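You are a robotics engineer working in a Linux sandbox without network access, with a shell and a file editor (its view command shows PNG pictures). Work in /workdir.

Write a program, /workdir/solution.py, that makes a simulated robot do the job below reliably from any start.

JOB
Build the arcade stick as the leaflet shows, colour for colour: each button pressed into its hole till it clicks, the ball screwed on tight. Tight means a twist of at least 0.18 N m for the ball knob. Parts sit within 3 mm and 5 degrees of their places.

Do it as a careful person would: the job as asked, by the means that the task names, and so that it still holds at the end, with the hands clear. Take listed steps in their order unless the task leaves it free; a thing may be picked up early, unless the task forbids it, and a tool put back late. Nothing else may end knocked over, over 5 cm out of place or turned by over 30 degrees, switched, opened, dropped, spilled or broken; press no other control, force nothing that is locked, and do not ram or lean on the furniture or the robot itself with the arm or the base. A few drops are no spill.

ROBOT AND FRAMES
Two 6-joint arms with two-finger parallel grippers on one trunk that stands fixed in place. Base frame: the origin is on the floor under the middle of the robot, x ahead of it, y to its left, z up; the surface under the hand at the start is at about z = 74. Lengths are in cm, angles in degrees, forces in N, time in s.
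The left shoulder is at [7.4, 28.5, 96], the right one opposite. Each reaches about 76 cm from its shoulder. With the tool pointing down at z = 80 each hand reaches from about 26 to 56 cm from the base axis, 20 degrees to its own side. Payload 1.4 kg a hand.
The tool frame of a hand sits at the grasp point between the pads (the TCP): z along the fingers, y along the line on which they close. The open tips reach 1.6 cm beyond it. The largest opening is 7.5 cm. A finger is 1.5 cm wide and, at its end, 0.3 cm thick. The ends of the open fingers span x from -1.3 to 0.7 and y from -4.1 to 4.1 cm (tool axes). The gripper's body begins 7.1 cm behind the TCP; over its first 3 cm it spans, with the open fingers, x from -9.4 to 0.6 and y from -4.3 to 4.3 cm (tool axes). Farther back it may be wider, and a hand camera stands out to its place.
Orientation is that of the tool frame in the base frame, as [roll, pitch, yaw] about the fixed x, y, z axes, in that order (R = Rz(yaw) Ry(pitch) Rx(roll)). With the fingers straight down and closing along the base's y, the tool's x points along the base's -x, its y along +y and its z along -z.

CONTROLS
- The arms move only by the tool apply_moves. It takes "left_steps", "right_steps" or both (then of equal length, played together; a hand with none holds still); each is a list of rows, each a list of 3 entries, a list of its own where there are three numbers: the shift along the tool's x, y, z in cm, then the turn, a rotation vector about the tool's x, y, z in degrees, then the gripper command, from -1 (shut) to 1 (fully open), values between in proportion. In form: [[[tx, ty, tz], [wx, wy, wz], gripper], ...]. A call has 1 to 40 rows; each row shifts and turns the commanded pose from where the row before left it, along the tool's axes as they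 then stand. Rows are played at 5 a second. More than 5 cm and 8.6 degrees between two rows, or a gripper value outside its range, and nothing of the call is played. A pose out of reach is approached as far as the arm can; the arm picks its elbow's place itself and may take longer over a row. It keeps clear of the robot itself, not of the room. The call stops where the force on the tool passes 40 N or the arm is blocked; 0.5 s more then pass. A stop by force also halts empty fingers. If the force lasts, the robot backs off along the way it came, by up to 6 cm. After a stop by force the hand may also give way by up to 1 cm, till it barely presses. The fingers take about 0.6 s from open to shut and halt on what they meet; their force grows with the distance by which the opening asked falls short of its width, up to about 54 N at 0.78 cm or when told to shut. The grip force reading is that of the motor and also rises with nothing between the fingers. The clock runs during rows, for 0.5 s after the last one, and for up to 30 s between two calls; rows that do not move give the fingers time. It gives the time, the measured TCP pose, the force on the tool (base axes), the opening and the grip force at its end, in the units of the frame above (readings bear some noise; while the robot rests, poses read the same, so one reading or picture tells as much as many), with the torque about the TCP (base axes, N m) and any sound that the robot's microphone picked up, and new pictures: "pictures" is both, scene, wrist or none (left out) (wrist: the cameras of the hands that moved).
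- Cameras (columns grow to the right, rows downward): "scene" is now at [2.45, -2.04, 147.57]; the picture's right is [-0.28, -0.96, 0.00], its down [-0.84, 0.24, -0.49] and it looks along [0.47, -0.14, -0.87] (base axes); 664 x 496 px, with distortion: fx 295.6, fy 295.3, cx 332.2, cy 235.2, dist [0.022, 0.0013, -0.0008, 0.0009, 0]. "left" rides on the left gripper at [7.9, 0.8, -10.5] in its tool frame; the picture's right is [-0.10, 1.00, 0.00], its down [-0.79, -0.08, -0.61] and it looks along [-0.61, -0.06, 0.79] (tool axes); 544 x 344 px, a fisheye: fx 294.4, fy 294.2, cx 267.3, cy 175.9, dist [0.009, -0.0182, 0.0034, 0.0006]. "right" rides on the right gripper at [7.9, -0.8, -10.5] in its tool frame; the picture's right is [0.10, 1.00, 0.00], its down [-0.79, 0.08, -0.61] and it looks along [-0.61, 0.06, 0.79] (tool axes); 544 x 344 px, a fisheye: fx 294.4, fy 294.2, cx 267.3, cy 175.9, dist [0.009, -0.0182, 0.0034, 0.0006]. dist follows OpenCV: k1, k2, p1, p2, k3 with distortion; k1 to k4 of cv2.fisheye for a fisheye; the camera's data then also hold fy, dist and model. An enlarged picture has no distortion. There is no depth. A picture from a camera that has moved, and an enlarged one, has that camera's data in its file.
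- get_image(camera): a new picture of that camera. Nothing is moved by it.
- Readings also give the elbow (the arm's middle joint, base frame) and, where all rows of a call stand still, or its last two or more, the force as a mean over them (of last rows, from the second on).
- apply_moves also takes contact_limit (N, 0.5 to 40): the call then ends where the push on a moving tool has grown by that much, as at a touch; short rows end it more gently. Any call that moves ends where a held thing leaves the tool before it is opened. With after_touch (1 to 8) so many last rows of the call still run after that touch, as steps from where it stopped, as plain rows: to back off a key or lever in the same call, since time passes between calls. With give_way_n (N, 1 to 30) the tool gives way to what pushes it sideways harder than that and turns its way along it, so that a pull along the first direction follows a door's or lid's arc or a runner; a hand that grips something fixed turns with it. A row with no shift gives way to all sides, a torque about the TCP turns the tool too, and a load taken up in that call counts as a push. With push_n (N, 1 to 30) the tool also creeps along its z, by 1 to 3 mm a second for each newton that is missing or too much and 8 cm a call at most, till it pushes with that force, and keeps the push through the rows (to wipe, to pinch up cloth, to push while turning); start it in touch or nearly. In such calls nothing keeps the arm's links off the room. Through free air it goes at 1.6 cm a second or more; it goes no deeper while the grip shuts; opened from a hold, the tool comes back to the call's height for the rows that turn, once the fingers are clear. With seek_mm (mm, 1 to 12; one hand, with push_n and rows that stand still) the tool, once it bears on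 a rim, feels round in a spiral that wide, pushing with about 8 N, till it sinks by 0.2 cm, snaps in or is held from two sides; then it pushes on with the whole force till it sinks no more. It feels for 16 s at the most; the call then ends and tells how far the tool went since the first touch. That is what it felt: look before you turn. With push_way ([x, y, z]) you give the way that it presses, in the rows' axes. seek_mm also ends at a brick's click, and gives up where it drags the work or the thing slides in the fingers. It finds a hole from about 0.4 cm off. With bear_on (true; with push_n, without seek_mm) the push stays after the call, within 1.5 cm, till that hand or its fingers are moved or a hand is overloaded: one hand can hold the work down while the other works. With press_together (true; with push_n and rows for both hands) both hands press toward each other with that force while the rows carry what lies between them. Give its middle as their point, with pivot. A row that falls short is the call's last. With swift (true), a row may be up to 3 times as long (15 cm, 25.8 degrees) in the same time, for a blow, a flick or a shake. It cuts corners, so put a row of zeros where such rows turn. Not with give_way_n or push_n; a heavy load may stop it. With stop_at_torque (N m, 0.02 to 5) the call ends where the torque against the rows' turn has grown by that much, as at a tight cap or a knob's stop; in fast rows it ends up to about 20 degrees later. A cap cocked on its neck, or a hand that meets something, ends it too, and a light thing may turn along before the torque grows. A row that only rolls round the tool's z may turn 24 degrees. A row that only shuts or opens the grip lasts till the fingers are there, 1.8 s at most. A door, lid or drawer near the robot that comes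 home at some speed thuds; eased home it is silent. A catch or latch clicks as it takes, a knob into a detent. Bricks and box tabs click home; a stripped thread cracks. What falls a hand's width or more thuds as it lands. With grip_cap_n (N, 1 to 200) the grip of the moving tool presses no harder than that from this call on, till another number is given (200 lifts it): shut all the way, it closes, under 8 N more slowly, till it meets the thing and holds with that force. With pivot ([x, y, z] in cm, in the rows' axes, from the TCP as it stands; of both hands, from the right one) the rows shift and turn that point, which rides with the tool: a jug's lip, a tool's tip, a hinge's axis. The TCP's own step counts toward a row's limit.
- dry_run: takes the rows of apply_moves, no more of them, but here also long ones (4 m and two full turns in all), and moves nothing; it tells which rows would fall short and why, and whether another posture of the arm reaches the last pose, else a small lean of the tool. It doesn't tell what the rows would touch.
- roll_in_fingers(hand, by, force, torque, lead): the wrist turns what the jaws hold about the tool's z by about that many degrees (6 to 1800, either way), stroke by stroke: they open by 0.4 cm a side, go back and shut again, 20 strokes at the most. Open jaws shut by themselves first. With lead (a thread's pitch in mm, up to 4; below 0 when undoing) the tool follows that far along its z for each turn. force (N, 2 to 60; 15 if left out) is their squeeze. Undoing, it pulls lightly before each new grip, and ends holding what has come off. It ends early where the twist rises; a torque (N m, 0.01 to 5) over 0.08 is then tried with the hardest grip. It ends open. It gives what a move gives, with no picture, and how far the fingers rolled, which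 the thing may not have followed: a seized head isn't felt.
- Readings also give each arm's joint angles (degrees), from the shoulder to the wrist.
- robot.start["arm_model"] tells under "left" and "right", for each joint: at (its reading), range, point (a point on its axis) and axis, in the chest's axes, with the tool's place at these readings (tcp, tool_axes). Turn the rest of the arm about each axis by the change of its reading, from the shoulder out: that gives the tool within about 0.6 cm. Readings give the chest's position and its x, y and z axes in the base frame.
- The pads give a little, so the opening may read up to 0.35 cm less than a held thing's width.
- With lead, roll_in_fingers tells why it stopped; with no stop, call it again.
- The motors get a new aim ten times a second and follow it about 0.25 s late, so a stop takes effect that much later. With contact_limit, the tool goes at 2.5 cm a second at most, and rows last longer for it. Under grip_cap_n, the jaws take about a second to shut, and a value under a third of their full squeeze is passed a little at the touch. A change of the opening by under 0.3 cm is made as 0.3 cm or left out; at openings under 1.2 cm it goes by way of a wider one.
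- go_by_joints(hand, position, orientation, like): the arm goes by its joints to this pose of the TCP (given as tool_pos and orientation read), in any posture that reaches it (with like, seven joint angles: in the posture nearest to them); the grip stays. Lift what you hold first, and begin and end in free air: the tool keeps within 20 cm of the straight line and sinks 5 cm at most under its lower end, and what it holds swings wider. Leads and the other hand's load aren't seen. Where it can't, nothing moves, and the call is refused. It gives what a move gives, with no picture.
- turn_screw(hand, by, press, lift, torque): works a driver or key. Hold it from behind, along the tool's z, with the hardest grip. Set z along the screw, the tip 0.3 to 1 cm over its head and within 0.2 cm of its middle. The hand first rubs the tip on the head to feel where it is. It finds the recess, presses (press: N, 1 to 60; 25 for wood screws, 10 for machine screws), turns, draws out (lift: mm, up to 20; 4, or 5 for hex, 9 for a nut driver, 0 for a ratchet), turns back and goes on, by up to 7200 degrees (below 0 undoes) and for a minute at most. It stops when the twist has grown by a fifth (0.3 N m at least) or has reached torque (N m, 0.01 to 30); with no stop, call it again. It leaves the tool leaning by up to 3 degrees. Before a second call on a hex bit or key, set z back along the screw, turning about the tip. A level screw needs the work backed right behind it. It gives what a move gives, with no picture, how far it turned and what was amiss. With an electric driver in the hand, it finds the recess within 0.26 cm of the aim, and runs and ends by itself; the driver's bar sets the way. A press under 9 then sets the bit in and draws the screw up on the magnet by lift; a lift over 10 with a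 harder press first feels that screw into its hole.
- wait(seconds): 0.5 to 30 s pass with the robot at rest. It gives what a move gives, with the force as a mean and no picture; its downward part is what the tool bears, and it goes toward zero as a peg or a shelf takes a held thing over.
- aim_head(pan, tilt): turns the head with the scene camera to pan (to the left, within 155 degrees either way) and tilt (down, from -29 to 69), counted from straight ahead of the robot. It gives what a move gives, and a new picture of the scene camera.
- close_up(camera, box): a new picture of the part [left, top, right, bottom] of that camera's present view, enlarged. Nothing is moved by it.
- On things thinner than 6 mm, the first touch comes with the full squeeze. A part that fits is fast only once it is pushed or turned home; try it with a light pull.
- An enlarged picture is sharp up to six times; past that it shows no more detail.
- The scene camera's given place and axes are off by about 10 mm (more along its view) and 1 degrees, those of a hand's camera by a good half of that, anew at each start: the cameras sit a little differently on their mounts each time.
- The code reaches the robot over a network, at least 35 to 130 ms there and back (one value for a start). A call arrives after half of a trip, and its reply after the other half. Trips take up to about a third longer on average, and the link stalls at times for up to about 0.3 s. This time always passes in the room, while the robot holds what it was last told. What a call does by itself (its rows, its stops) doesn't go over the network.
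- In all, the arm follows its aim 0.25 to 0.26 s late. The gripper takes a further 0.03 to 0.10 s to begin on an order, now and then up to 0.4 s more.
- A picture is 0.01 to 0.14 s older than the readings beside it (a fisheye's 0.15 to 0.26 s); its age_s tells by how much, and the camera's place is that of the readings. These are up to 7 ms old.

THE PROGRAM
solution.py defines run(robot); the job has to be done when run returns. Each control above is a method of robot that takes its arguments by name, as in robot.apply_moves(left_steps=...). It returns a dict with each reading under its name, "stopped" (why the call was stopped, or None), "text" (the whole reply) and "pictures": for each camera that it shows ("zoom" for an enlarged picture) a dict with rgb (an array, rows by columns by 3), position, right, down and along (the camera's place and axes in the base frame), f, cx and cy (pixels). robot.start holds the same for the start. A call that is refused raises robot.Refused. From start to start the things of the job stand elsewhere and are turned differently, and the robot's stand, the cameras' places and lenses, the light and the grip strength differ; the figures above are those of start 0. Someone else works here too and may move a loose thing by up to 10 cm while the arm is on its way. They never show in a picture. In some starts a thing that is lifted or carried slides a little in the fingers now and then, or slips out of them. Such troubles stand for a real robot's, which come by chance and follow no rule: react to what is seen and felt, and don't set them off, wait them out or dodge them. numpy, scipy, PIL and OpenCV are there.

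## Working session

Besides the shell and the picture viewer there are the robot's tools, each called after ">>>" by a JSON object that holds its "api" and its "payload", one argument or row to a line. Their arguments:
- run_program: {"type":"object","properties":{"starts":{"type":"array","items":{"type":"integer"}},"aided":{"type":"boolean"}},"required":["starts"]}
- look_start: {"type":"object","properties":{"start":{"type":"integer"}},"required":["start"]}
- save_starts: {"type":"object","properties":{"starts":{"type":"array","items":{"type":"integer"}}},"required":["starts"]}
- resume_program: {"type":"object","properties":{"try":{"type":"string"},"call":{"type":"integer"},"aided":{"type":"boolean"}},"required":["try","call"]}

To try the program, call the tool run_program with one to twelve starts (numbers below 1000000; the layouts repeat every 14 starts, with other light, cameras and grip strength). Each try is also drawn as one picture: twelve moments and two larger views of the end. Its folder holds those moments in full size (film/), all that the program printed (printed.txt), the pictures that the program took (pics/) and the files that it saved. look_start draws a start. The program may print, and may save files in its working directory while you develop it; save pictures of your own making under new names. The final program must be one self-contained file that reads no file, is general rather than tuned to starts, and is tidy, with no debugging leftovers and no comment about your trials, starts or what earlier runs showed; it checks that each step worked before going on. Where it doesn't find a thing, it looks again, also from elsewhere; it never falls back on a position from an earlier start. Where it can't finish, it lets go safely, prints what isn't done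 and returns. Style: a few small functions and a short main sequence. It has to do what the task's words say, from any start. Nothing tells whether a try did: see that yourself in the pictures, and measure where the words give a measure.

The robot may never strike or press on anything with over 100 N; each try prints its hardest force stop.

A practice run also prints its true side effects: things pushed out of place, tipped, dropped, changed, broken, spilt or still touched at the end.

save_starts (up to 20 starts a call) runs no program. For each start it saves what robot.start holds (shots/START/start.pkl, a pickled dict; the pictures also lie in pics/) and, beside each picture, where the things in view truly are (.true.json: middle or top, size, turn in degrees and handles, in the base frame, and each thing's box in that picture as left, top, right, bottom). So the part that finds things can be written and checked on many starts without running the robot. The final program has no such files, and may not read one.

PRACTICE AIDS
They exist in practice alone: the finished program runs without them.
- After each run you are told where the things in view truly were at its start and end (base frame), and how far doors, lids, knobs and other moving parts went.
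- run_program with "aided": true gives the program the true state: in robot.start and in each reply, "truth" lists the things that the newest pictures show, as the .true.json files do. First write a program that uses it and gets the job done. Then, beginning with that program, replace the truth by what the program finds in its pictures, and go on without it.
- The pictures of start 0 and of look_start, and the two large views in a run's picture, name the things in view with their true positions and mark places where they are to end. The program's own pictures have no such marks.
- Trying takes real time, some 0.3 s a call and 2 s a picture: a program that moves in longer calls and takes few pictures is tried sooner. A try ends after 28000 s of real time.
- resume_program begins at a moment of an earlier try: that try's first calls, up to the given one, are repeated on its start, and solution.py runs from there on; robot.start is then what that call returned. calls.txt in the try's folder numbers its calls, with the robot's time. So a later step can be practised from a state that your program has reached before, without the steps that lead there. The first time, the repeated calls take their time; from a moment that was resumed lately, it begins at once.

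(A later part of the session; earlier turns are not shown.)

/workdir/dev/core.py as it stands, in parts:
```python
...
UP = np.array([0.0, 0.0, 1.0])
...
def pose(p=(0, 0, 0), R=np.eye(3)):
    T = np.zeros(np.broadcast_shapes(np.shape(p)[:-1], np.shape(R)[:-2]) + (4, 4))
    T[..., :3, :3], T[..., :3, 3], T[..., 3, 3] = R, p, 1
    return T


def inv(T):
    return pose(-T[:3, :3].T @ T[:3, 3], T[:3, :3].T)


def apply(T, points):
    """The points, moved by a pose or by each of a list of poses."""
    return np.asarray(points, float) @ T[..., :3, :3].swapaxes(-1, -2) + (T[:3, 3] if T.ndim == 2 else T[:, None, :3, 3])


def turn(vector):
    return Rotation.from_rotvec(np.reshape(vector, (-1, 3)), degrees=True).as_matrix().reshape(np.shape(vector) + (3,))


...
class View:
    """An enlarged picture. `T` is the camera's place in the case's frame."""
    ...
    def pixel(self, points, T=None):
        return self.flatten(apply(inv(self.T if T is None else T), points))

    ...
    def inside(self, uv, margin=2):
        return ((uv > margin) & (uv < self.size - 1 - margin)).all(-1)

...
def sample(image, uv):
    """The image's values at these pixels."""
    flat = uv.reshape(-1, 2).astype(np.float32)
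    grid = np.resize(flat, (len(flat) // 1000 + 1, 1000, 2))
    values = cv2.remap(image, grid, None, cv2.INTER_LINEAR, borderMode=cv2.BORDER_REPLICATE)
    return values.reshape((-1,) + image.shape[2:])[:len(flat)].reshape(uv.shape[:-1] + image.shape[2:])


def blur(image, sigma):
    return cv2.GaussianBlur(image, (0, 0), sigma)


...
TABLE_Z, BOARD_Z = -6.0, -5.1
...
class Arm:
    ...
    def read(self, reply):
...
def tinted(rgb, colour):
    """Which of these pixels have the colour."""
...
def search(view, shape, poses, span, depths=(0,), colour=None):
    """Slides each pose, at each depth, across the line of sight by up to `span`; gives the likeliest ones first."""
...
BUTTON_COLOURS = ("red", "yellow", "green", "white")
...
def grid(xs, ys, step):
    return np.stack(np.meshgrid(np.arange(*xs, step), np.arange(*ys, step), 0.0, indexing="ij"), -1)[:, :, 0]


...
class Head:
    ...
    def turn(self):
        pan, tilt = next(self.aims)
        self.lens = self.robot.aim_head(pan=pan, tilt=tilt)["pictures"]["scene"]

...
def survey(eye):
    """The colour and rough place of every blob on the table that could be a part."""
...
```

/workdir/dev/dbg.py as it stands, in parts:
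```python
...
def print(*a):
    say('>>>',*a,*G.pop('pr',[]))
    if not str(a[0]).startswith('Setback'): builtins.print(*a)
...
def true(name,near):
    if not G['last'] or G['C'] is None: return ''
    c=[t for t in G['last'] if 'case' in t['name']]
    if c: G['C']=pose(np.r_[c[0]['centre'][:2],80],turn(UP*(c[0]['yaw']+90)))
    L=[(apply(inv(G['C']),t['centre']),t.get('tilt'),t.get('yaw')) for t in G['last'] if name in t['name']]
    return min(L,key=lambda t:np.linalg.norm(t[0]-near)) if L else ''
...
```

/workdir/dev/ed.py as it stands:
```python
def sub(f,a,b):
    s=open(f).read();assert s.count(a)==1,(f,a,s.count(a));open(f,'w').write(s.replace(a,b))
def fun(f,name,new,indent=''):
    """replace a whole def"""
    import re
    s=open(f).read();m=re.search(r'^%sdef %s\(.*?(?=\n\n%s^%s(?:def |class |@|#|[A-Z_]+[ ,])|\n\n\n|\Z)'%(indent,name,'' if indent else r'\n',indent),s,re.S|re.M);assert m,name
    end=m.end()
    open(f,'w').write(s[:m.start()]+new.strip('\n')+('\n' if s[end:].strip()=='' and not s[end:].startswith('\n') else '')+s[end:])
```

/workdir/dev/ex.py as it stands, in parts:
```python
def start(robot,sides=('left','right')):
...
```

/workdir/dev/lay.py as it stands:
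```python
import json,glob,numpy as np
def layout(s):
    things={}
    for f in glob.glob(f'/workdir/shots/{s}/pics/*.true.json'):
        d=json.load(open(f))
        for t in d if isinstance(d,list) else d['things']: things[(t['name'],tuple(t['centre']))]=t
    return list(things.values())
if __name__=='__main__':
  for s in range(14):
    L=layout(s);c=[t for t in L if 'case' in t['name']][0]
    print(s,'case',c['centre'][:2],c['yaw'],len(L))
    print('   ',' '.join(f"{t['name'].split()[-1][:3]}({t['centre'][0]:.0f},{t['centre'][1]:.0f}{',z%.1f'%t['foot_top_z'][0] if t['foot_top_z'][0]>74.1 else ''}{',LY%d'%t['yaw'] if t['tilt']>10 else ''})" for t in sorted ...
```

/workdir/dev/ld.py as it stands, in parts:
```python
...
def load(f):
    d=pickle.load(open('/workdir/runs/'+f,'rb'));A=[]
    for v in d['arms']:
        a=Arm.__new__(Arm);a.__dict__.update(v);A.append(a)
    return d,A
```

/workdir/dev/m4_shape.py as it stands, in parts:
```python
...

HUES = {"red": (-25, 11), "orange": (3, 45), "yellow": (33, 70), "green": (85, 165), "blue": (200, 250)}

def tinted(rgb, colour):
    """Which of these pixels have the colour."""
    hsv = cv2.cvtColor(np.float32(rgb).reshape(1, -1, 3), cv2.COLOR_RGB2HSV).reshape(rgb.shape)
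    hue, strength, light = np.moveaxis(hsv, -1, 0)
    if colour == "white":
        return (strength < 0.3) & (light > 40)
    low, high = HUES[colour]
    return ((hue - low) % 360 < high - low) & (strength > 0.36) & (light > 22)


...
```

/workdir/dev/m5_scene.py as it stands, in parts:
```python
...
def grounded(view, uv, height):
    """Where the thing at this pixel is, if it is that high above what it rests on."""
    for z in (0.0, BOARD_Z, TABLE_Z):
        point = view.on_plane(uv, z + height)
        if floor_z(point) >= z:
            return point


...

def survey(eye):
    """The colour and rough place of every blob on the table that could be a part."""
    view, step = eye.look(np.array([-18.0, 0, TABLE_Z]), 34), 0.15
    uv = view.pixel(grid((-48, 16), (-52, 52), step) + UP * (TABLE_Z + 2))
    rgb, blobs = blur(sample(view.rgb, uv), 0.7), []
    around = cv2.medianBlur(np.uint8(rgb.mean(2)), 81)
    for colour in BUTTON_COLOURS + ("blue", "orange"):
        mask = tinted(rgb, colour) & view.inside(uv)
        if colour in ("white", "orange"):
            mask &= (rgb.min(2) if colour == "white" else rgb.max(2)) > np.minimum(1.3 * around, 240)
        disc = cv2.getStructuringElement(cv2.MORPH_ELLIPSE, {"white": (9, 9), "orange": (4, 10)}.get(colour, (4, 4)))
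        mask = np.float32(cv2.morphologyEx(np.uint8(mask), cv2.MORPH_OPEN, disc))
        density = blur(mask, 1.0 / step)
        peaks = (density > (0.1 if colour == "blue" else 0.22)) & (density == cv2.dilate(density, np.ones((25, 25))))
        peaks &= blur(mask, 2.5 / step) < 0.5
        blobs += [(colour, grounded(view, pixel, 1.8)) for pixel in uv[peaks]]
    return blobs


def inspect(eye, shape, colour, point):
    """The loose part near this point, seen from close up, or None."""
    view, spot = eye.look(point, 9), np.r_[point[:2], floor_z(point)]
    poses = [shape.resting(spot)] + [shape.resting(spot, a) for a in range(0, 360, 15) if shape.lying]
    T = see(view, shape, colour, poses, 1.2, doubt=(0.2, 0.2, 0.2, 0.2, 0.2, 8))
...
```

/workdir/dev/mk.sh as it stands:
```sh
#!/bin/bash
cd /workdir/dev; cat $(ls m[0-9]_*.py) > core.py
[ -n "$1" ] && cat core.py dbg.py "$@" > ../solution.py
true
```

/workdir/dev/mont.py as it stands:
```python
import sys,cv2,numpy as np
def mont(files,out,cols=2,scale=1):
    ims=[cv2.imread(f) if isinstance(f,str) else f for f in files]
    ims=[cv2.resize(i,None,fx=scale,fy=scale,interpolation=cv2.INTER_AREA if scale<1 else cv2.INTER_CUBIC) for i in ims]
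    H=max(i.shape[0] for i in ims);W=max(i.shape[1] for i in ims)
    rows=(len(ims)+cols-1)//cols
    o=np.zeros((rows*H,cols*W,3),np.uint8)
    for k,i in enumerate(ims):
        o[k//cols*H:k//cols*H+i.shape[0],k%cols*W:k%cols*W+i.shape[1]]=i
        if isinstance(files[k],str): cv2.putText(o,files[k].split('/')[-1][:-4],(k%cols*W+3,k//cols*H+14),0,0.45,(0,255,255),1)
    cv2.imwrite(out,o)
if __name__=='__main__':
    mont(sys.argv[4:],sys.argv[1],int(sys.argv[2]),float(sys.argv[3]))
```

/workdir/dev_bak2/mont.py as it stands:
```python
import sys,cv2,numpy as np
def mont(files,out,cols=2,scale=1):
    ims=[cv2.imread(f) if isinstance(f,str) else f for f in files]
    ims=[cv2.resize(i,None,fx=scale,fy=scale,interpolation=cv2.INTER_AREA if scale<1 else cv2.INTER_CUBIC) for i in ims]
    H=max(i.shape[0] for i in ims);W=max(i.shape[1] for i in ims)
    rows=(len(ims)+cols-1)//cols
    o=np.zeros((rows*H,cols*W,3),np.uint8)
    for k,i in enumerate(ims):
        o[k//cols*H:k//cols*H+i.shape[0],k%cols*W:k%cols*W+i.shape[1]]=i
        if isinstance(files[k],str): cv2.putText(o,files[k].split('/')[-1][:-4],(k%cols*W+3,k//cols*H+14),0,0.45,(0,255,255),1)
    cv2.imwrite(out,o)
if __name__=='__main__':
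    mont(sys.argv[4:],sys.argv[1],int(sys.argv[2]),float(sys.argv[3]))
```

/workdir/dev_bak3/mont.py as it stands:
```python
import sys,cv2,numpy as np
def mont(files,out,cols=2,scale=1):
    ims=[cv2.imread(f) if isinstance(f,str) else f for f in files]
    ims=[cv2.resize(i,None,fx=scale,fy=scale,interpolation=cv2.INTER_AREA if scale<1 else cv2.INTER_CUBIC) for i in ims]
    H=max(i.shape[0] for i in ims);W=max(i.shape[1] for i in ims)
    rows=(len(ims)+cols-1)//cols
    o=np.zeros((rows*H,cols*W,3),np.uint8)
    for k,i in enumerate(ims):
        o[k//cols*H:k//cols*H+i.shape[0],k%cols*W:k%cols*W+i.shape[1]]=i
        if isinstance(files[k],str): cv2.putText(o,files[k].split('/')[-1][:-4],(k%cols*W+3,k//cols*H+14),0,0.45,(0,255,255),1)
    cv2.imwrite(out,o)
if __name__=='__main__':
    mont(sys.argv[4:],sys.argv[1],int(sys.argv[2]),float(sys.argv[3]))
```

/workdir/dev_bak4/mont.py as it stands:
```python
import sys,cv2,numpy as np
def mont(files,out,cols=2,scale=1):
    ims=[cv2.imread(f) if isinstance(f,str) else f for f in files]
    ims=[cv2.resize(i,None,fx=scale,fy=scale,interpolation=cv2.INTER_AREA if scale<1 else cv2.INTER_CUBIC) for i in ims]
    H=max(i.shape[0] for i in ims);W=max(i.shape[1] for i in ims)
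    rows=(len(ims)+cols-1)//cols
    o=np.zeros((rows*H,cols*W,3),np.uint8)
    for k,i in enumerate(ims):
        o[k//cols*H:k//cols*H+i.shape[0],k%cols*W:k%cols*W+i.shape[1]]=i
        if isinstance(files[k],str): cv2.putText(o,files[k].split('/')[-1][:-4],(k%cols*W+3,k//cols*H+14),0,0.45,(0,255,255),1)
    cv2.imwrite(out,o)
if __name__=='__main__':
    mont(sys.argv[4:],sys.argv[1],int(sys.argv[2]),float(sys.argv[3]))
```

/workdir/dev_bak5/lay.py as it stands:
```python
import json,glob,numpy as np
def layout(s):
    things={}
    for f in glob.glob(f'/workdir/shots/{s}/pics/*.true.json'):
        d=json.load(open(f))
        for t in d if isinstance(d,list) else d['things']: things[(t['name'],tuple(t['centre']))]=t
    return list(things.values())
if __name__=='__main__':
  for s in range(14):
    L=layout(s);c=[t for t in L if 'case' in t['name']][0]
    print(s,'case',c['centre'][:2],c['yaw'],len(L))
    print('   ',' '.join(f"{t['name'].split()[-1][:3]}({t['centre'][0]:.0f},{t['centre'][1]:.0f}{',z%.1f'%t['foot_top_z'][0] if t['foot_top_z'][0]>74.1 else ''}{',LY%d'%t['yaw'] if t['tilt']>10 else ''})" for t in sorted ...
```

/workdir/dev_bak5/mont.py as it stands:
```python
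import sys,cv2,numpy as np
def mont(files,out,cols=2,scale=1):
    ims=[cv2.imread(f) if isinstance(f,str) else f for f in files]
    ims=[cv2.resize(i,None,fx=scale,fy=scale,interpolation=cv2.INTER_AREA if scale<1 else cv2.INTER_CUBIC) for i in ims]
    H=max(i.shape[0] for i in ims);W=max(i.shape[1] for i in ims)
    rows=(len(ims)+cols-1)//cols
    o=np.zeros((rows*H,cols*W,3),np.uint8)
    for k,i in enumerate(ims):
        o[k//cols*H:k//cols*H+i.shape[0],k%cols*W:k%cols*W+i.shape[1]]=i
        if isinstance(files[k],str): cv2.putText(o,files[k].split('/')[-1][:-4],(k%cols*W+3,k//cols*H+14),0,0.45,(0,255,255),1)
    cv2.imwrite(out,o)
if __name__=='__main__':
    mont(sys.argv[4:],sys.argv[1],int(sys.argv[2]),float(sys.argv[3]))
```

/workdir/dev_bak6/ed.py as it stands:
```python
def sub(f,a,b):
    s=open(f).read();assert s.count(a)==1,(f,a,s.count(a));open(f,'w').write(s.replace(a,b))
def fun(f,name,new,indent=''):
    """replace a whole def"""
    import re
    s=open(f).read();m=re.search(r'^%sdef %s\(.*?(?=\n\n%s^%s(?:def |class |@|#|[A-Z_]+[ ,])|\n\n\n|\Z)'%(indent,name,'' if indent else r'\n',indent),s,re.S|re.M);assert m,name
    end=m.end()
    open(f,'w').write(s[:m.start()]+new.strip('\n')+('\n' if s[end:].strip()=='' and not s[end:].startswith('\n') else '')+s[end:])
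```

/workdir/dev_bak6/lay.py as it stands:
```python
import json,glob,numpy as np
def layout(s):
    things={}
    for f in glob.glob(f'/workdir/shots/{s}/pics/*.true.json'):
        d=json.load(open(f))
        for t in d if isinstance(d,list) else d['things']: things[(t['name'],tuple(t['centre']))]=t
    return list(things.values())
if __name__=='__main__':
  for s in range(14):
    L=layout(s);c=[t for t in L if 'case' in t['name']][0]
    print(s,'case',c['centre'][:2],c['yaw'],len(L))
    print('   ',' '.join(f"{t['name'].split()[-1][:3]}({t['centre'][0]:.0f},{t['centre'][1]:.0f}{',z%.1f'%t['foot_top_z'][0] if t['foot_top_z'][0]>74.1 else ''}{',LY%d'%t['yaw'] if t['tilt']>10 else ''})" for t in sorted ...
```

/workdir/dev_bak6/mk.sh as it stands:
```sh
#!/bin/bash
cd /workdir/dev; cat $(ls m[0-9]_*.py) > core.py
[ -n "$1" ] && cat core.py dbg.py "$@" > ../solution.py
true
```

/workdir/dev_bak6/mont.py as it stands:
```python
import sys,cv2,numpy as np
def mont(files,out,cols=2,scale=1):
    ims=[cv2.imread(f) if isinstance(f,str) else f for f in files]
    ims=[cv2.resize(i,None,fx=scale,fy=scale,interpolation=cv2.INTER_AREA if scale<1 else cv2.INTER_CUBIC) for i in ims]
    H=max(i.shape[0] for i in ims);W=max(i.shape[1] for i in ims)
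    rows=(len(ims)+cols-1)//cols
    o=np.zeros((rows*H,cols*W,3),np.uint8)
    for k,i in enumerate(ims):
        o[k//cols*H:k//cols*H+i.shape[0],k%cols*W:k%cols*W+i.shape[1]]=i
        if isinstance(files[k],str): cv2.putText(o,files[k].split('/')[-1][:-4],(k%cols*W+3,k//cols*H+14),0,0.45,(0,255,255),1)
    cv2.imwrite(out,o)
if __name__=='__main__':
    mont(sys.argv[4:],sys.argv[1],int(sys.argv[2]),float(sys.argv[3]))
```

View /tmp/a.png

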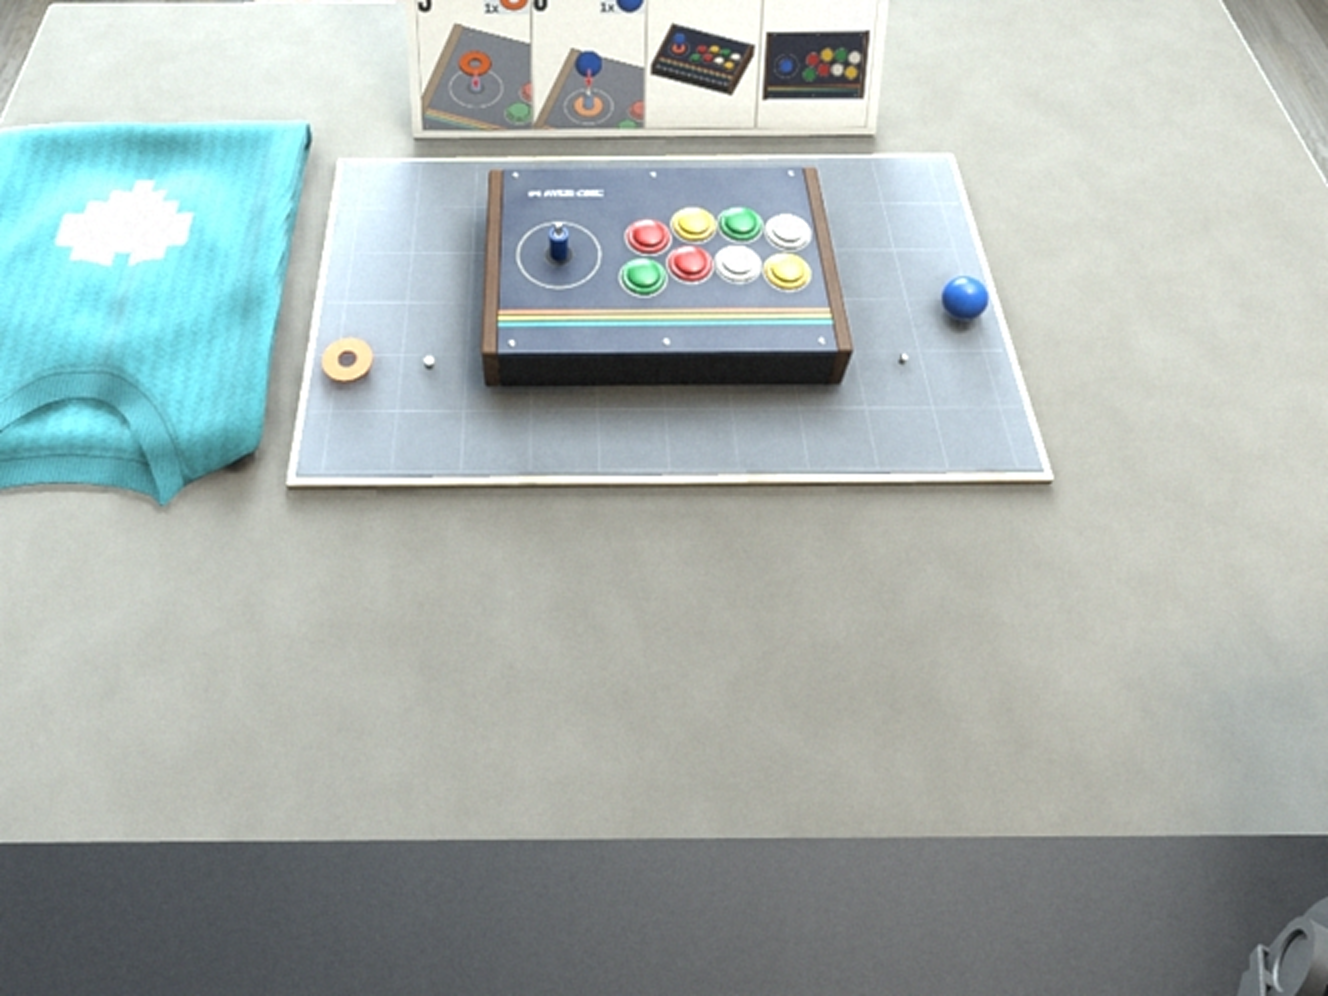

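>>> {"api": "save_starts", "payload": {
  "starts": [1000,1001,1002,1003,1004,1005,1006,1007,1008,1009,1010,1011,1012,1013,1014,1015,1016,1017,1018,1019]
}}

```text
shots/1000: start.pkl, pics/000_scene.true.json, pics/000_right.true.json, pics/000_left.true.json
shots/1001: start.pkl, pics/000_scene.true.json, pics/000_right.true.json, pics/000_left.true.json
shots/1002: start.pkl, pics/000_scene.true.json, pics/000_right.true.json, pics/000_left.true.json
shots/1003: start.pkl, pics/000_scene.true.json, pics/000_right.true.json, pics/000_left.true.json
shots/1004: start.pkl, pics/000_scene.true.json, pics/000_right.true.json, pics/000_left.true.json
shots/1005: start.pkl, pics/000_scene.true.json, pics/000_right.true.json, pics/000_left.true.json
shots/1006: start.pkl, pics/000_scene.true.json, pics/000_right.true.json, pics/000_left.true.json
shots/1007: start.pkl, pics/000_scene.true.json, pics/000_right.true.json, pics/000_left.true.json
shots/1008: start.pkl, pics/000_scene.true.json, pics/000_right.true.json, pics/000_left.true.json
shots/1009: start.pkl, pics/000_scene.true.json, pics/000_right.true.json, pics/000_left.true.json
shots/1010: start.pkl, pics/000_scene.true.json, pics/000_right.true.json, pics/000_left.true.json
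shots/1011: start.pkl, pics/000_scene.true.json, pics/000_right.true.json, pics/000_left.true.json
shots/1012: start.pkl, pics/000_scene.true.json, pics/000_right.true.json, pics/000_left.true.json
shots/1013: start.pkl, pics/000_scene.true.json, pics/000_right.true.json, pics/000_left.true.json
shots/1014: start.pkl, pics/000_scene.true.json, pics/000_right.true.json, pics/000_left.true.json
shots/1015: start.pkl, pics/000_scene.true.json, pics/000_right.true.json, pics/000_left.true.json
shots/1016: start.pkl, pics/000_scene.true.json, pics/000_right.true.json, pics/000_left.true.json
shots/1017: start.pkl, pics/000_scene.true.json, pics/000_right.true.json, pics/000_left.true.json
shots/1018: start.pkl, pics/000_scene.true.json, pics/000_right.true.json, pics/000_left.true.json
shots/1019: start.pkl, pics/000_scene.true.json, pics/000_right.true.json, pics/000_left.true.json
```

>>> {"api": "save_starts", "payload": {
  "starts": [1020,1021,1022,1023,1024,1025,1026,1027,1028,1029,1030,1031,1032,1033,1034,1035,1036,1037,1038,1039]
}}

```text
shots/1020: start.pkl, pics/000_scene.true.json, pics/000_right.true.json, pics/000_left.true.json
shots/1021: start.pkl, pics/000_scene.true.json, pics/000_right.true.json, pics/000_left.true.json
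shots/1022: start.pkl, pics/000_scene.true.json, pics/000_right.true.json, pics/000_left.true.json
shots/1023: start.pkl, pics/000_scene.true.json, pics/000_right.true.json, pics/000_left.true.json
shots/1024: start.pkl, pics/000_scene.true.json, pics/000_right.true.json, pics/000_left.true.json
shots/1025: start.pkl, pics/000_scene.true.json, pics/000_right.true.json, pics/000_left.true.json
shots/1026: start.pkl, pics/000_scene.true.json, pics/000_right.true.json, pics/000_left.true.json
shots/1027: start.pkl, pics/000_scene.true.json, pics/000_right.true.json, pics/000_left.true.json
shots/1028: start.pkl, pics/000_scene.true.json, pics/000_right.true.json, pics/000_left.true.json
shots/1029: start.pkl, pics/000_scene.true.json, pics/000_right.true.json, pics/000_left.true.json
shots/1030: start.pkl, pics/000_scene.true.json, pics/000_right.true.json, pics/000_left.true.json
shots/1031: start.pkl, pics/000_scene.true.json, pics/000_right.true.json, pics/000_left.true.json
shots/1032: start.pkl, pics/000_scene.true.json, pics/000_right.true.json, pics/000_left.true.json
shots/1033: start.pkl, pics/000_scene.true.json, pics/000_right.true.json, pics/000_left.true.json
shots/1034: start.pkl, pics/000_scene.true.json, pics/000_right.true.json, pics/000_left.true.json
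shots/1035: start.pkl, pics/000_scene.true.json, pics/000_right.true.json, pics/000_left.true.json
shots/1036: start.pkl, pics/000_scene.true.json, pics/000_right.true.json, pics/000_left.true.json
shots/1037: start.pkl, pics/000_scene.true.json, pics/000_right.true.json, pics/000_left.true.json
shots/1038: start.pkl, pics/000_scene.true.json, pics/000_right.true.json, pics/000_left.true.json
shots/1039: start.pkl, pics/000_scene.true.json, pics/000_right.true.json, pics/000_left.true.json
```

>>> {"api": "save_starts", "payload": {
  "starts": [1040,1041,1042,1043,1044,1045,1046,1047,1048,1049,1050,1051,1052,1053,1054,1055,1056,1057,1058,1059]
}}

```text
shots/1040: start.pkl, pics/000_scene.true.json, pics/000_right.true.json, pics/000_left.true.json
shots/1041: start.pkl, pics/000_scene.true.json, pics/000_right.true.json, pics/000_left.true.json
shots/1042: start.pkl, pics/000_scene.true.json, pics/000_right.true.json, pics/000_left.true.json
shots/1043: start.pkl, pics/000_scene.true.json, pics/000_right.true.json, pics/000_left.true.json
shots/1044: start.pkl, pics/000_scene.true.json, pics/000_right.true.json, pics/000_left.true.json
shots/1045: start.pkl, pics/000_scene.true.json, pics/000_right.true.json, pics/000_left.true.json
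shots/1046: start.pkl, pics/000_scene.true.json, pics/000_right.true.json, pics/000_left.true.json
shots/1047: start.pkl, pics/000_scene.true.json, pics/000_right.true.json, pics/000_left.true.json
shots/1048: start.pkl, pics/000_scene.true.json, pics/000_right.true.json, pics/000_left.true.json
shots/1049: start.pkl, pics/000_scene.true.json, pics/000_right.true.json, pics/000_left.true.json
shots/1050: start.pkl, pics/000_scene.true.json, pics/000_right.true.json, pics/000_left.true.json
shots/1051: start.pkl, pics/000_scene.true.json, pics/000_right.true.json, pics/000_left.true.json
shots/1052: start.pkl, pics/000_scene.true.json, pics/000_right.true.json, pics/000_left.true.json
shots/1053: start.pkl, pics/000_scene.true.json, pics/000_right.true.json, pics/000_left.true.json
shots/1054: start.pkl, pics/000_scene.true.json, pics/000_right.true.json, pics/000_left.true.json
shots/1055: start.pkl, pics/000_scene.true.json, pics/000_right.true.json, pics/000_left.true.json
shots/1056: start.pkl, pics/000_scene.true.json, pics/000_right.true.json, pics/000_left.true.json
shots/1057: start.pkl, pics/000_scene.true.json, pics/000_right.true.json, pics/000_left.true.json
shots/1058: start.pkl, pics/000_scene.true.json, pics/000_right.true.json, pics/000_left.true.json
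shots/1059: start.pkl, pics/000_scene.true.json, pics/000_right.true.json, pics/000_left.true.json
```

```bash
cd /workdir; python3 - <<'E'
import json
d=json.load(open('shots/1000/pics/000_scene.true.json'));print(str(d)[:900])
print(open('shots/1000/pics/000_scene.json').read()[:600])
E
```

```text
{'time_s': 0.0, 'things': [{'name': 'arcade stick case', 'centre': [63.0, -2.0, 79.2], 'size': [27.0, 18.2, 8.6], 'yaw': -90.0, 'tilt': 0, 'foot_top_z': [74.9, 83.5], 'box': [275, 163, 371, 223]}, {'name': 'shaft sleeve', 'centre': [50.6, -1.4, 76.2], 'size': [1.4, 1.3, 2.6], 'yaw': 1.0, 'tilt': 0, 'foot_top_z': [74.9, 77.5], 'box': [320, 224, 326, 234]}, {'name': 'dust washer', 'centre': [56.2, 22.0, 75.8], 'size': [3.8, 3.6, 0.2], 'yaw': -90.0, 'tilt': 0, 'foot_top_z': [75.7, 75.9]}, {'name': 'arcade button', 'centre': [37.8, -14.7, 75.4], 'size': [3.3, 3.3, 2.8], 'yaw': -171.0, 'tilt': 0, 'foot_top_z': [74.0, 76.8], 'box': [370, 261, 383, 275]}, {'name': 'arcade button', 'centre': [30.0, 8.1, 75.4], 'size': [3.3, 3.3, 2.8], 'yaw': -73.0, 'tilt': 0, 'foot_top_z': [74.0, 76.8], 'box': [281, 294, 295, 310]}, {'name': 'arcade button', 'centre': [49.0, -5.1, 76.3], 'size': [3.3, 3.3, 2.8],
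{"position": [3.0, -0.51, 147.84], "right": [-0.0662, -0.9978, 0.0], "down": [-0.8513, 0.0564, -0.5216], "along": [0.5205, -0.0345, -0.8532], "f": 300.8, "cx": 332.2, "cy": 235.2, "fy": 300.5, "dist": [0.022, 0.0013, -0.0008, 0.0009, 0], "model": "radial", "age_s": 0.106}
```

```bash
cd /workdir/dev; cat > x.py <<'E'
import json,glob,cv2,numpy as np,re
from mont import mont
out=[];S=[]
for d in sorted(glob.glob('/workdir/shots/*'),key=lambda s:int(s.split('/')[-1])):
    T=json.load(open(d+'/pics/000_scene.true.json'))['things'];c=json.load(open(d+'/pics/000_scene.json'))
    import pickle
    im=pickle.load(open(d+'/start.pkl','rb'))['pictures']['scene']['rgb']
    for t in T:
        if 'washer' in t['name'] and 'box' in t:
            l,tp,r,b=t['box'];x,y=(l+r)//2,(tp+b)//2
            cr=im[max(y-16,0):y+16,max(x-16,0):x+16]
            hsv=cv2.cvtColor(np.float32(cr),cv2.COLOR_RGB2HSV).reshape(-1,3);k=np.argsort(-(cr[...,0].astype(int)-cr[...,2]).ravel())[:40]
            m=np.median(hsv[k],0);S.append((d.split('/')[-1],*m.round(2)))
            o=cv2.resize(cr[...,::-1],(128,128),interpolation=cv2.INTER_CUBIC);cv2.putText(o,f'{m[0]:.0f} {m[1]:.2f} {m[2]:.0f}',(2,12),0,.42,(0,255,255),1);out.append(o)
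print(len(out));mont(out,'/tmp/a.png',12,1)
E
python3 x.py
```

```text
19
```

View /tmp/a.png

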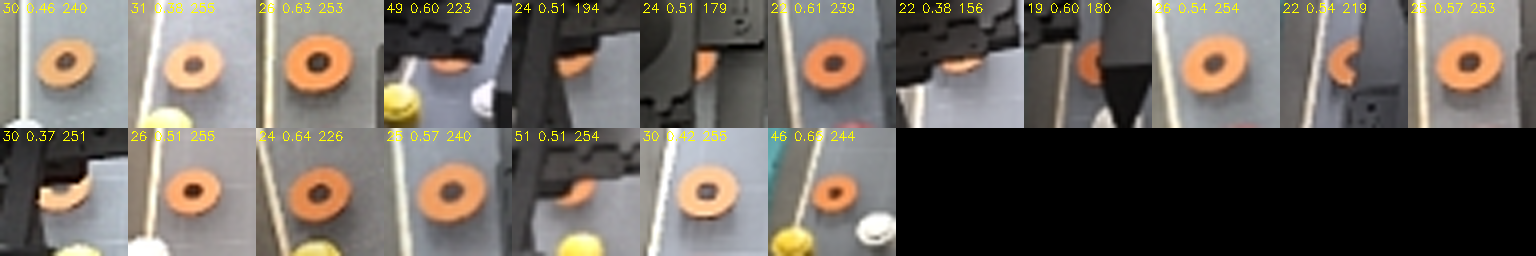

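```bash
cd /workdir/dev; cat reg2.py | head -50; cat ../runs/033_start60/pics/699_zoom.json; ls -d ../runs/0[23]*_start* | wc -l; grep -h "inspect orange washer OK" ../runs/0*/dbg.txt | awk '{printf "%s/%s ",$6,$7}'
```

```text
import pickle,numpy as np,cv2,collections
import core
from core import *
R=pickle.load(open('/tmp/reg.pkl','rb'))
core.HUES.update(red=(-25,14),orange=(3,45),yellow=(30,70))
G=collections.defaultdict(list)
for r in R:
    err=np.linalg.norm(r['m']-r['true']);lim=0.5 if r['who'] in('seated',) else 1.0
    r['pos']=err<lim
    rgb=r['rgb'];right=tinted(rgb,r['colour']);r['c1']=right.mean();r['c2']=(right|(rgb.min(1)>140)).mean()
    G[(r['who'],r['shape'],r['pos'])].append(r)
for k in sorted(G):
    L=G[k];q=lambda v:np.percentile(v,[0,3,10,50] if k[2] else [50,90,97,100]).round(2)
    print(k,len(L),'sh',q([r['sh'][0] for r in L]),q([r['sh'][1] for r in L]),q([r['sh'][2] for r in L]),'c2',q([r['c2'] for r in L]),'per',int(np.median([r['per'] for r in L])))
print()
for r in R:
    if r['pos'] and (r['sh'][2]<.62 or r['c2']<.6): print('POS',r['f'][14:],r['colour'],r['shape'],np.round(r['sh'],2),round(r['c2'],2),(r['m']-r['true']).round(2),r['ttilt'])
for r in R:
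    if not r['pos'] and r['sh'][2]>.45: print('NEG',r['f'][14:],r['colour'],r['shape'],np.round(r['sh'],2),round(r['c2'],2),(r['m']-r['true']).round(2),r['ttilt'])
{"position": [4.07, 0.01, 149.06], "right": [0.001, -1.0, 0.0], "down": [-0.7662, -0.0008, -0.6426], "along": [0.6426, 0.0007, -0.7662], "f": 563.4, "cx": 277.6, "cy": 119.9, "age_s": 0.048}57
0.75/0.97 0.77/0.96 0.75/0.95 0.73/0.95 0.75/0.95 0.74/0.95 0.75/0.95 0.74/0.95 0.75/0.95 0.74/0.95 0.73/0.95 0.70/0.95 0.80/0.84 0.67/0.76 0.81/0.99 0.81/0.99 0.81/1.00 0.82/1.00 0.81/1.00 0.82/0.99 0.82/0.99 0.83/0.99 0.82/1.00 0.82/0.99 0.81/0.99 0.73/1.00 0.72/0.95 0.72/0.95 0.72/0.95 0.72/0.95 0.72/0.95 0.72/0.95 0.72/0.95 0.73/0.95 0.72/0.95 0.72/0.95 0.72/0.95 0.72/0.95 0.78/0.99 0.62/0.76 0.61/0.76 0.61/0.76 0.61/0.76 0.65/0.77 0.63/0.78 0.62/0.78 0.65/0.77 0.66/0.76 0.89/1.00 0.89/1.00 0.88/0.97 0.64/0.77 0.66/0.76 0.73/0.71 0.57/0.72 0.61/0.70 0.83/0.99 0.82/0.99 0.73/1.00 0.72/1.00 0.85/0.99 0.84/1.00 0.82/1.00 0.74/1.00 0.82/0.95 0.79/0.99 0.83/1.00 0.74/0.99 0.79/0.99 0.74/0.99 0.73/0.99 0.83/0.99 0.79/0.99 0.78/1.00 0.76/0.99 0.77/0.99 0.78/0.99 0.77/1.00 0.86/1.00 0.65/0.97 0.70/0.99 0.77/0.99 0.89/0.98 0.74/1.00 0.88/0.97 0.84/0.99 0.78/0.95 
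```

```bash
cd /workdir/dev; export OMP_NUM_THREADS=1; cat > sv.py <<'E'
"""survey test set: first survey picture of each run (all parts at their start places)"""
from core import *
import core,glob,json,pickle,re,sys
from lay import layout
np.set_printoptions(precision=1,suppress=True,linewidth=200)
def load():
    out=[];seen=set()
    for run in sorted(glob.glob('/workdir/runs/0[2-9]*_start*')):
        s=int(re.search(r'start(\d+)',run)[1]);cks=sorted(glob.glob(run+'/ck*.pkl'),key=lambda f:int(re.search(r'ck(\d+)',f)[1]))
        if not cks or s in seen: continue
        d=pickle.load(open(cks[0],'rb'))
        if d['n']>90: continue
        for j in sorted(glob.glob(run+'/pics/*_zoom.json')):
            c=json.load(open(j))
            if c['position'][2]>140 and 500<c['f']<640:
                c['rgb']=cv2.imread(j[:-4]+'png')[...,::-1].copy();v=View(c);v.T=d['to_case']@v.T;seen.add(s);out.append((s,v,d['to_case']));break
    return out
class Eye:
    def __init__(s,v): s.v=v
    def look(s,*a): return s.v
def truth(s):
    L=layout(s%14);c=[t for t in L if 'case' in t['name']][0];tc=inv(pose(np.r_[c['centre'][:2],80],turn(UP*(c['yaw']+90))))
    return [(t['name'].split()[-1],apply(tc,t['centre'])) for t in L if t['name'].split()[-1] in('button','sleeve','washer','knob')]
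KIND={'washer':('orange',),'knob':('blue',),'sleeve':('blue',),'button':BUTTON_COLOURS}
if __name__=='__main__':
    D=load();print(len(D));nf=0
    for s,v,_ in D:
        B=survey(Eye(v),*map(float,sys.argv[1:]));T=truth(s)
        miss=[(n,p.round()) for n,p in T if not any(c in KIND[n] and np.linalg.norm((b-p)[:2])<1.8 for c,b in B)]
        false=[f'{c[0]}({b[0]:.0f},{b[1]:.0f})' for c,b in B if not any(np.linalg.norm((b-p)[:2])<2.2 for n,p in T)];nf+=len(false)
        if miss or len(false)>2: print(s,'miss',miss,'false',*false)
    print('false',nf)
E
python3 sv.py
```

```text
44
4 miss [('washer', array([-7., 24., -4.]))] false
20 miss [] false w(-44,37) w(-44,37) w(-44,-25) w(-44,-25) w(-44,-35)
22 miss [] false w(-46,-39) w(-45,-29) w(-44,-32)
23 miss [('sleeve', array([-22.,  -1.,  -5.])), ('washer', array([-7., 24., -4.]))] false
26 miss [('washer', array([-7., 24., -4.]))] false
28 miss [('sleeve', array([-18.,  12.,  -5.])), ('washer', array([-7., 24., -4.]))] false w(-45,-32) w(6,47) w(6,41)
30 miss [] false w(-45,-37) w(-45,35) w(5,39) w(6,47)
39 miss [] false w(8,-8) w(8,-8) w(8,-8) w(8,-8) w(8,-8) w(8,-7) w(8,-7) w(8,-7) w(8,-7) w(8,-7) w(8,-7) w(8,-7) w(8,-7) w(8,-6) w(8,-6) w(8,-6) w(8,-6) w(8,-6) w(8,-6) w(8,-6) w(8,-5) w(8,-5) w(8,-5) w(8,-5) w(8,-5) w(8,-5) w(8,-5) w(8,-4) w(8,-4) w(8,-4) w(8,-4) w(8,-4) w(8,-4) w(8,-4) w(8,-3) w(8,-3) w(8,-3) w(8,-3) w(8,-3) w(8,-3) w(8,-3) w(8,-3) w(8,-2) w(8,-2) w(8,-2) w(8,-2) w(8,-2) w(8,-2) w(8,-2) w(8,-1) w(8,-1) w(8,-1) w(8,-1) w(8,-1) w(8,-1) w(8,-1) w(8,-0) w(8,-0) w(8,-0) w(8,-0) w(8,0) w(8,0) w(8,0) w(8,1) w(8,1) w(8,1) w(8,1) w(8,1) w(8,1) w(8,1) w(8,1) w(8,2) w(8,2) w(8,2) w(8,2) w(8,2) w(8,2) w(8,9)
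41 miss [('sleeve', array([-27.,   5.,  -5.])), ('washer', array([-7., 24., -4.]))] false w(-44,-23) w(-44,-33)
43 miss [('washer', array([-7., 24., -4.]))] false w(8,-4) w(8,-4)
48 miss [] false w(-44,-36) w(-44,-26) w(-44,-26)
50 miss [] false w(-45,-40) w(13,-26) w(13,-23)
60 miss [('washer', array([-7., 24., -4.]))] false w(13,25)
62 miss [('washer', array([-7., 24., -4.]))] false w(-44,35) w(-44,-25) w(-44,-35)
63 miss [('washer', array([-7., 24., -4.]))] false
false 122
```

```bash
cd /workdir/dev; export OMP_NUM_THREADS=1; cat > x.py <<'E'
from sv import *
from mont import mont
ims=[]
for s,v,_ in load():
    for n,p in truth(s):
        if n=='washer' and s in(4,23,26,28,41,43,60,62,63) or n=='sleeve' and s in(23,28,41):
            g=grid((-6,6),(-6,6),.15)+p;rgb=sample(v.rgb,v.pixel(g))[::-1,::-1];m=tinted(blur(rgb.copy(),.7),'orange' if n=='washer' else 'blue')
            o=cv2.resize(np.vstack([np.uint8(rgb[...,::-1]),np.uint8(np.dstack([m*255]*3))]),None,fx=2,fy=2);h=cv2.cvtColor(np.float32(rgb[48:49,40:41]),cv2.COLOR_RGB2HSV)[0,0]
            cv2.putText(o,f'{s} {h[0]:.0f} {h[1]:.2f} {h[2]:.0f} {np.median(rgb.mean(2)):.0f}',(2,12),0,.42,(0,255,255),1);ims.append(o)
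mont(ims,'/tmp/a.png',12,1)
E
python3 x.py
```

```text
(no output)
```

View /tmp/a.png

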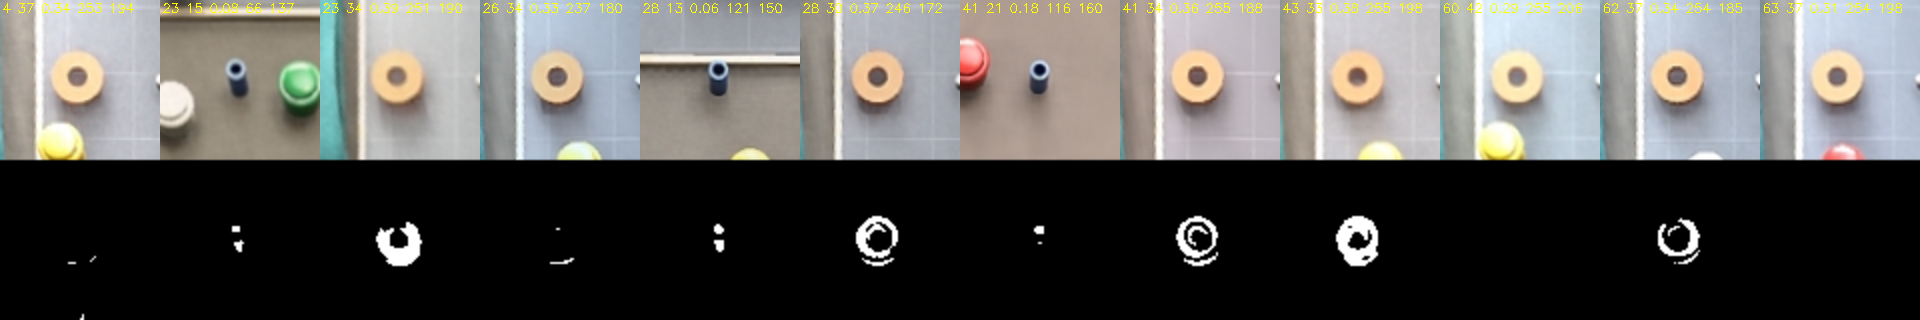

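```bash
cd /workdir/dev; export OMP_NUM_THREADS=1; cat > x.py <<'E'
from ed import *
f='m4_shape.py'
sub(f,'''HUES = {"red": (-25, 11), "orange": (3, 45), "yellow": (33, 70), "green": (85, 165), "blue": (200, 250)}''',
'''# Per colour: its range of hues and its least strength.
HUES = {"red": (-25, 11, 0.36), "orange": (3, 50, 0.22), "yellow": (33, 70, 0.36),
        "green": (85, 165, 0.36), "blue": (200, 250, 0.36)}''')
sub(f,'''    low, high = HUES[colour]
    return ((hue - low) % 360 < high - low) & (strength > 0.36) & (light > 22)''','''    low, high, least = HUES[colour]
    return ((hue - low) % 360 < high - low) & (strength > least) & (light > 22)''')
fun('m5_scene.py','survey','''
def survey(eye):
    """The colour and rough place of every blob on the table that could be a part."""
    view, step = eye.look(np.array([-18.0, 0, TABLE_Z]), 34), 0.15
    uv = view.pixel(grid((-48, 16), (-52, 52), step) + UP * (TABLE_Z + 2))
    rgb, blobs = blur(sample(view.rgb, uv), 0.7), []
    around = cv2.medianBlur(np.uint8(rgb), 81) + 1.0
    light = around.mean(2)
    for colour in BUTTON_COLOURS + ("blue", "orange"):
        mask = tinted(rgb, colour)
        if colour == "blue":
            mask |= tinted(100 * rgb / around, colour)
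        if colour in ("white", "orange"):
            mask &= (rgb.min(2) if colour == "white" else rgb.max(2)) > np.minimum(1.25 * light, 230)
        disc = cv2.getStructuringElement(cv2.MORPH_ELLIPSE, {"white": (9, 9), "orange": (4, 10)}.get(colour, (4, 4)))
        mask = np.float32(cv2.morphologyEx(np.uint8(mask & view.inside(uv)), cv2.MORPH_OPEN, disc))
        density = blur(mask, 1.0 / step)
        peaks = (density > (0.08 if colour == "blue" else 0.22)) & (density == cv2.dilate(density, np.ones((25, 25))))
        peaks &= blur(mask, 2.5 / step) < 0.5
        spots = cv2.connectedComponentsWithStats(cv2.dilate(np.uint8(peaks), np.ones((9, 9))))[3][1:]
        blobs += [(colour, grounded(view, uv[int(row), int(column)], 1.8)) for column, row in spots]
    return blobs
''')
E
python3 x.py; ./mk.sh; python3 sv.py
```

```text
44
16 miss [] false w(-45,-35) w(-45,35) w(8,-7)
20 miss [] false w(-44,37) w(-44,-35) w(-44,-25)
22 miss [] false w(-48,-39) w(-46,-29) w(11,-25) w(12,25)
48 miss [] false w(-44,-36) w(-44,-26) w(-44,36)
50 miss [] false w(-46,-40) w(-46,37) w(12,26)
62 miss [] false w(-44,35) w(-44,-35) w(-44,-25) w(12,26)
false 45
```

```bash
cd /workdir/dev; export OMP_NUM_THREADS=1; cat > x.py <<'E'
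from sv import *
import collections,multiprocessing as mp
D=load()
def one(a):
    name,f=a[0],eval(a[1]);c=collections.Counter();nf=collections.Counter()
    for s,v,_ in D:
        o=v.rgb;v.rgb=np.clip(f(o),0,255).astype(np.float32);B=survey(Eye(v));v.rgb=o;T=truth(s)
        c.update(n for n,p in T if not any(k in KIND[n] and np.linalg.norm((b-p)[:2])<1.8 for k,b in B))
        nf.update(k for k,b in B if not any(np.linalg.norm((b-p)[:2])<2.2 for n,p in T))
    return name,dict(c),dict(nf)
with mp.Pool(2) as p:
  for r in p.imap(one,[('gain1.12','lambda x:x*1.12'),('gain.75','lambda x:x*.75'),('desat','lambda x:x*.85+.15*x.mean(2,keepdims=True)'),('warm','lambda x:x*[1.07,1,.93]'),('cold','lambda x:x*[.93,1,1.07]'),('green','lambda x:x*[.97,1.05,.97]')]): print(*r)
E
python3 x.py; cd ../runs; for s in 67 69; do sed -n 18,36p 033_start$s/dbg.txt | cut -c1-250; done
```

```text
gain1.12 {'washer': 3, 'button': 1} {'white': 65, 'blue': 1}
gain.75 {'washer': 4} {'white': 61, 'blue': 1}
desat {'button': 19, 'washer': 2} {'white': 52}
warm {'button': 2} {'yellow': 25, 'orange': 100, 'white': 33, 'green': 5}
cold {'washer': 13} {'blue': 43, 'white': 29}
green {'washer': 4} {'yellow': 30, 'white': 41, 'green': 3, 'blue': 1}
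    k8 find_panel marks 366 cam z 7.1 
      offset [-0.01 -0.01 -0.07] [-0.1   0.16 -0.02]
    k9 find_hold red button OK 0.87 0.86 [1.57 0.65 2.45] d [ 0.01  0.   -0.01] tilt 0.1 
   !! 101 apply_moves ['stopped in row 1 (right hand): the force on the tool passed its limit at 40 N (the readings are from after the stop); the commanded pose is now the measured one']
    feel EXC 17 foot [-0.02 -0.   -0.16] | 1.5(1.6) 1.4(1.8) 0.9(2.1) 0.6(1.5) 0.6(1.2) 0.6(1.3) 0.6(1.3) 0.5(0.6,0.5:3) 0.6(0.9) 0.5(0.3,0.5:2) 0.5(0.3,1:3) 0.4(0.2,1.5:4) 0.4(0.1,2:5) 0.4(0.1,2.5:4) 0.4(0.2,3:5) 0.3(0.2,3.5:7)
    feel 1.52 12 foot [0.38 0.51 1.67] | 2.6(0.6) 2.2(0.4) 1.9(0.4) 1.7(0.7) 1.5(0.5) 1.5(1.5) 1.5(2.8) 1.5(3.5) 1.5(3.8,0.5:3) 1.5(3.7,1:2) 1.5(3.6,1.5:1)
>>> Setback: the right arm was stopped (stopped in row 1 (right hand): the force on the tool passed its limit at 40 N (the readings are from after the stop); the commanded pose is now the measured one). 4:2[-24.    8.   -2.9]
    k0 find_case marks 578 cam z 68.0 [-0.01 -0.    0.    0.01 -0.    0.01]
    k10 seated red button none 0.34 0.00 [ 1.59  0.83 -0.45] d [-0.01  0.03  0.05] tilt 1.3 
    survey r(-24,8) r(-21,-12) y(-24,-30) y(-17,25) g(-24,18) g(-19,-27) w(-25,-2) w(-14,9) w(6,41) w(6,48) b(-18,5) b(-2,-27) o(-23,9) o(-20,-13) o(-7,23)
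    k11 inspect red button OK 0.79 0.98 [-24.06   8.29  -4.13] d [-0.14 -0.18  0.37] tilt 0.1 
    k12 inspect red button OK 0.81 0.94 [-21.1  -12.52  -4.17] d [-0.04 -0.08  0.33] tilt 0.1 
  plan right lean 40 from [-23.9    8.32  -6.  ] to None
    k13 find_part red button OK 0.95 0.95 [-24.     8.35  -4.36] d [-0.09  0.03  0.14] tilt 0.4 
    k14 find_part red button OK 0.90 0.78 [-24.02   8.37  -4.5 ] d [-0.12  0.05  0.  ] tilt 0.1 
    picked tool [-24.21   7.87  -3.14] dq [-0.14  0.62 -0.05  0.02  0.28  0.26] F [-1.1, -2.0, 2.0] w 3.19 21.3
    k15 find_panel marks 338 cam z 9.2 
      offset [ 0.   -0.05 -0.05] [-0.05  0.18 -0.06]
    k16 find_hold red button OK 0.87 0.86 [1.51 0.96 4.41] d [-0.02 -0.02 -0.02] tilt 0.8 
    k8 find_panel marks 372 cam z 5.3 
      offset [-0.06 -0.04 -0.06] [-0.11  0.15 -0.04]
    k9 find_hold red button OK 0.81 0.84 [1.56 0.71 2.44] d [-0.03 -0.01  0.01] tilt 0.5 
   !! 96 apply_moves ['stopped in row 1 (right hand): the force on the tool passed its limit at 40 N (the readings are from after the stop); the commanded pose is now the measured one']
    feel EXC 19 foot [ 0.01 -0.02 -0.31] | 1.6(0.8) 1.2(1.1) 0.9(0.9) 0.6(0.6) 0.6(0.6) 0.6(1.1) 0.6(1.0) 0.5(0.8,0.5:2) 0.5(0.8,1:2) 0.5(0.7,0.5:2) 0.5(0.6,1:2) 0.5(0.5,1.5:5) 0.5(0.4,2:3) 0.5(0.5,2.5:4) 0.5(0.5,3:4) 0.4(0.4,3.5:5) 0.4(0.6,4:5) 0.4(
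    feel 1.49 11 foot [ 0.36 -0.02  1.57] | 2.3(1.4) 2.2(1.7) 1.9(0.9) 1.6(0.8) 1.6(0.7) 1.5(0.8) 1.5(1.0) 1.5(1.7,0.5:4) 1.5(2.0,1:5) 1.5(2.1,1.5:4)
>>> Setback: the right arm was stopped (stopped in row 1 (right hand): the force on the tool passed its limit at 40 N (the readings are from after the stop); the commanded pose is now the measured one). 5:2[-26.2  10.3  -2.8]
    k0 find_case marks 578 cam z 68.2 [-0.01 -0.    0.    0.    0.    0.  ]
    k10 seated red button none 0.32 0.00 [ 1.6   0.84 -0.48] d [-0.    0.04  0.02] tilt 0.3 
    survey r(-26,10) r(-5,-30) y(-28,17) y(-12,-24) g(-26,-6) g(-23,-20) w(-44,-33) w(-28,26) w(-15,19) b(-27,5) b(-5,-21) o(-7,23)
    k11 inspect red button OK 0.77 0.99 [-26.13  10.24  -4.15] d [-0.13 -0.17  0.35] tilt 0.2 
    k12 inspect red button OK 0.81 1.00 [ -4.57 -30.55  -4.26] d [ 0.08 -0.35  0.24] tilt 83.8 
  plan right lean 44 from [-25.97  10.26  -6.  ] to None
    k13 find_part red button OK 0.89 0.93 [-26.11  10.5   -4.48] d [-0.14  0.24  0.02] tilt 0.6 
    k14 find_part red button OK 0.77 0.84 [-25.96  10.29  -4.58] d [ 0.02  0.03 -0.08] tilt 0.2 
    picked tool [-26.56   9.89  -3.18] dq [ 0.13  0.52 -0.07  0.19 -0.07  0.17] F [-0.2, -1.1, 2.4] w 3.19 22.9
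    k15 find_panel marks 363 cam z 7.2 
      offset [-0.04 -0.04 -0.1 ] [-0.09  0.07 -0.05]
    k16 find_hold red button OK 0.78 0.84 [1.38 1.05 4.21] d [-0.08 -0.01 -0.06] tilt 0.5 
```

```bash
cd /workdir/dev; export OMP_NUM_THREADS=1; cp x.py pert.py; sed -i "s/\[('gain1.12'/[('same','lambda x:x'),('gain1.12'/" pert.py; cat > x.py <<'E'
from ed import *
sub('m5_scene.py','''        if colour == "blue":
''','''        if colour in ("blue", "orange"):
''')
sub('m5_scene.py',"np.minimum(1.25 * light, 230)","np.minimum(1.2 * light, 230)")
E
python3 x.py; ./mk.sh; python3 pert.py
```

```text
same {} {'white': 83, 'orange': 21, 'blue': 1}
gain1.12 {'washer': 1, 'button': 1} {'white': 105, 'orange': 19, 'blue': 1}
gain.75 {'washer': 1} {'white': 90, 'orange': 24, 'blue': 1}
desat {'button': 19} {'white': 94, 'orange': 13}
warm {'button': 2} {'yellow': 25, 'white': 66, 'orange': 212, 'green': 5}
cold {'washer': 5} {'orange': 9, 'blue': 43, 'white': 54}
green {} {'yellow': 30, 'white': 61, 'green': 3, 'blue': 1, 'orange': 4}
```

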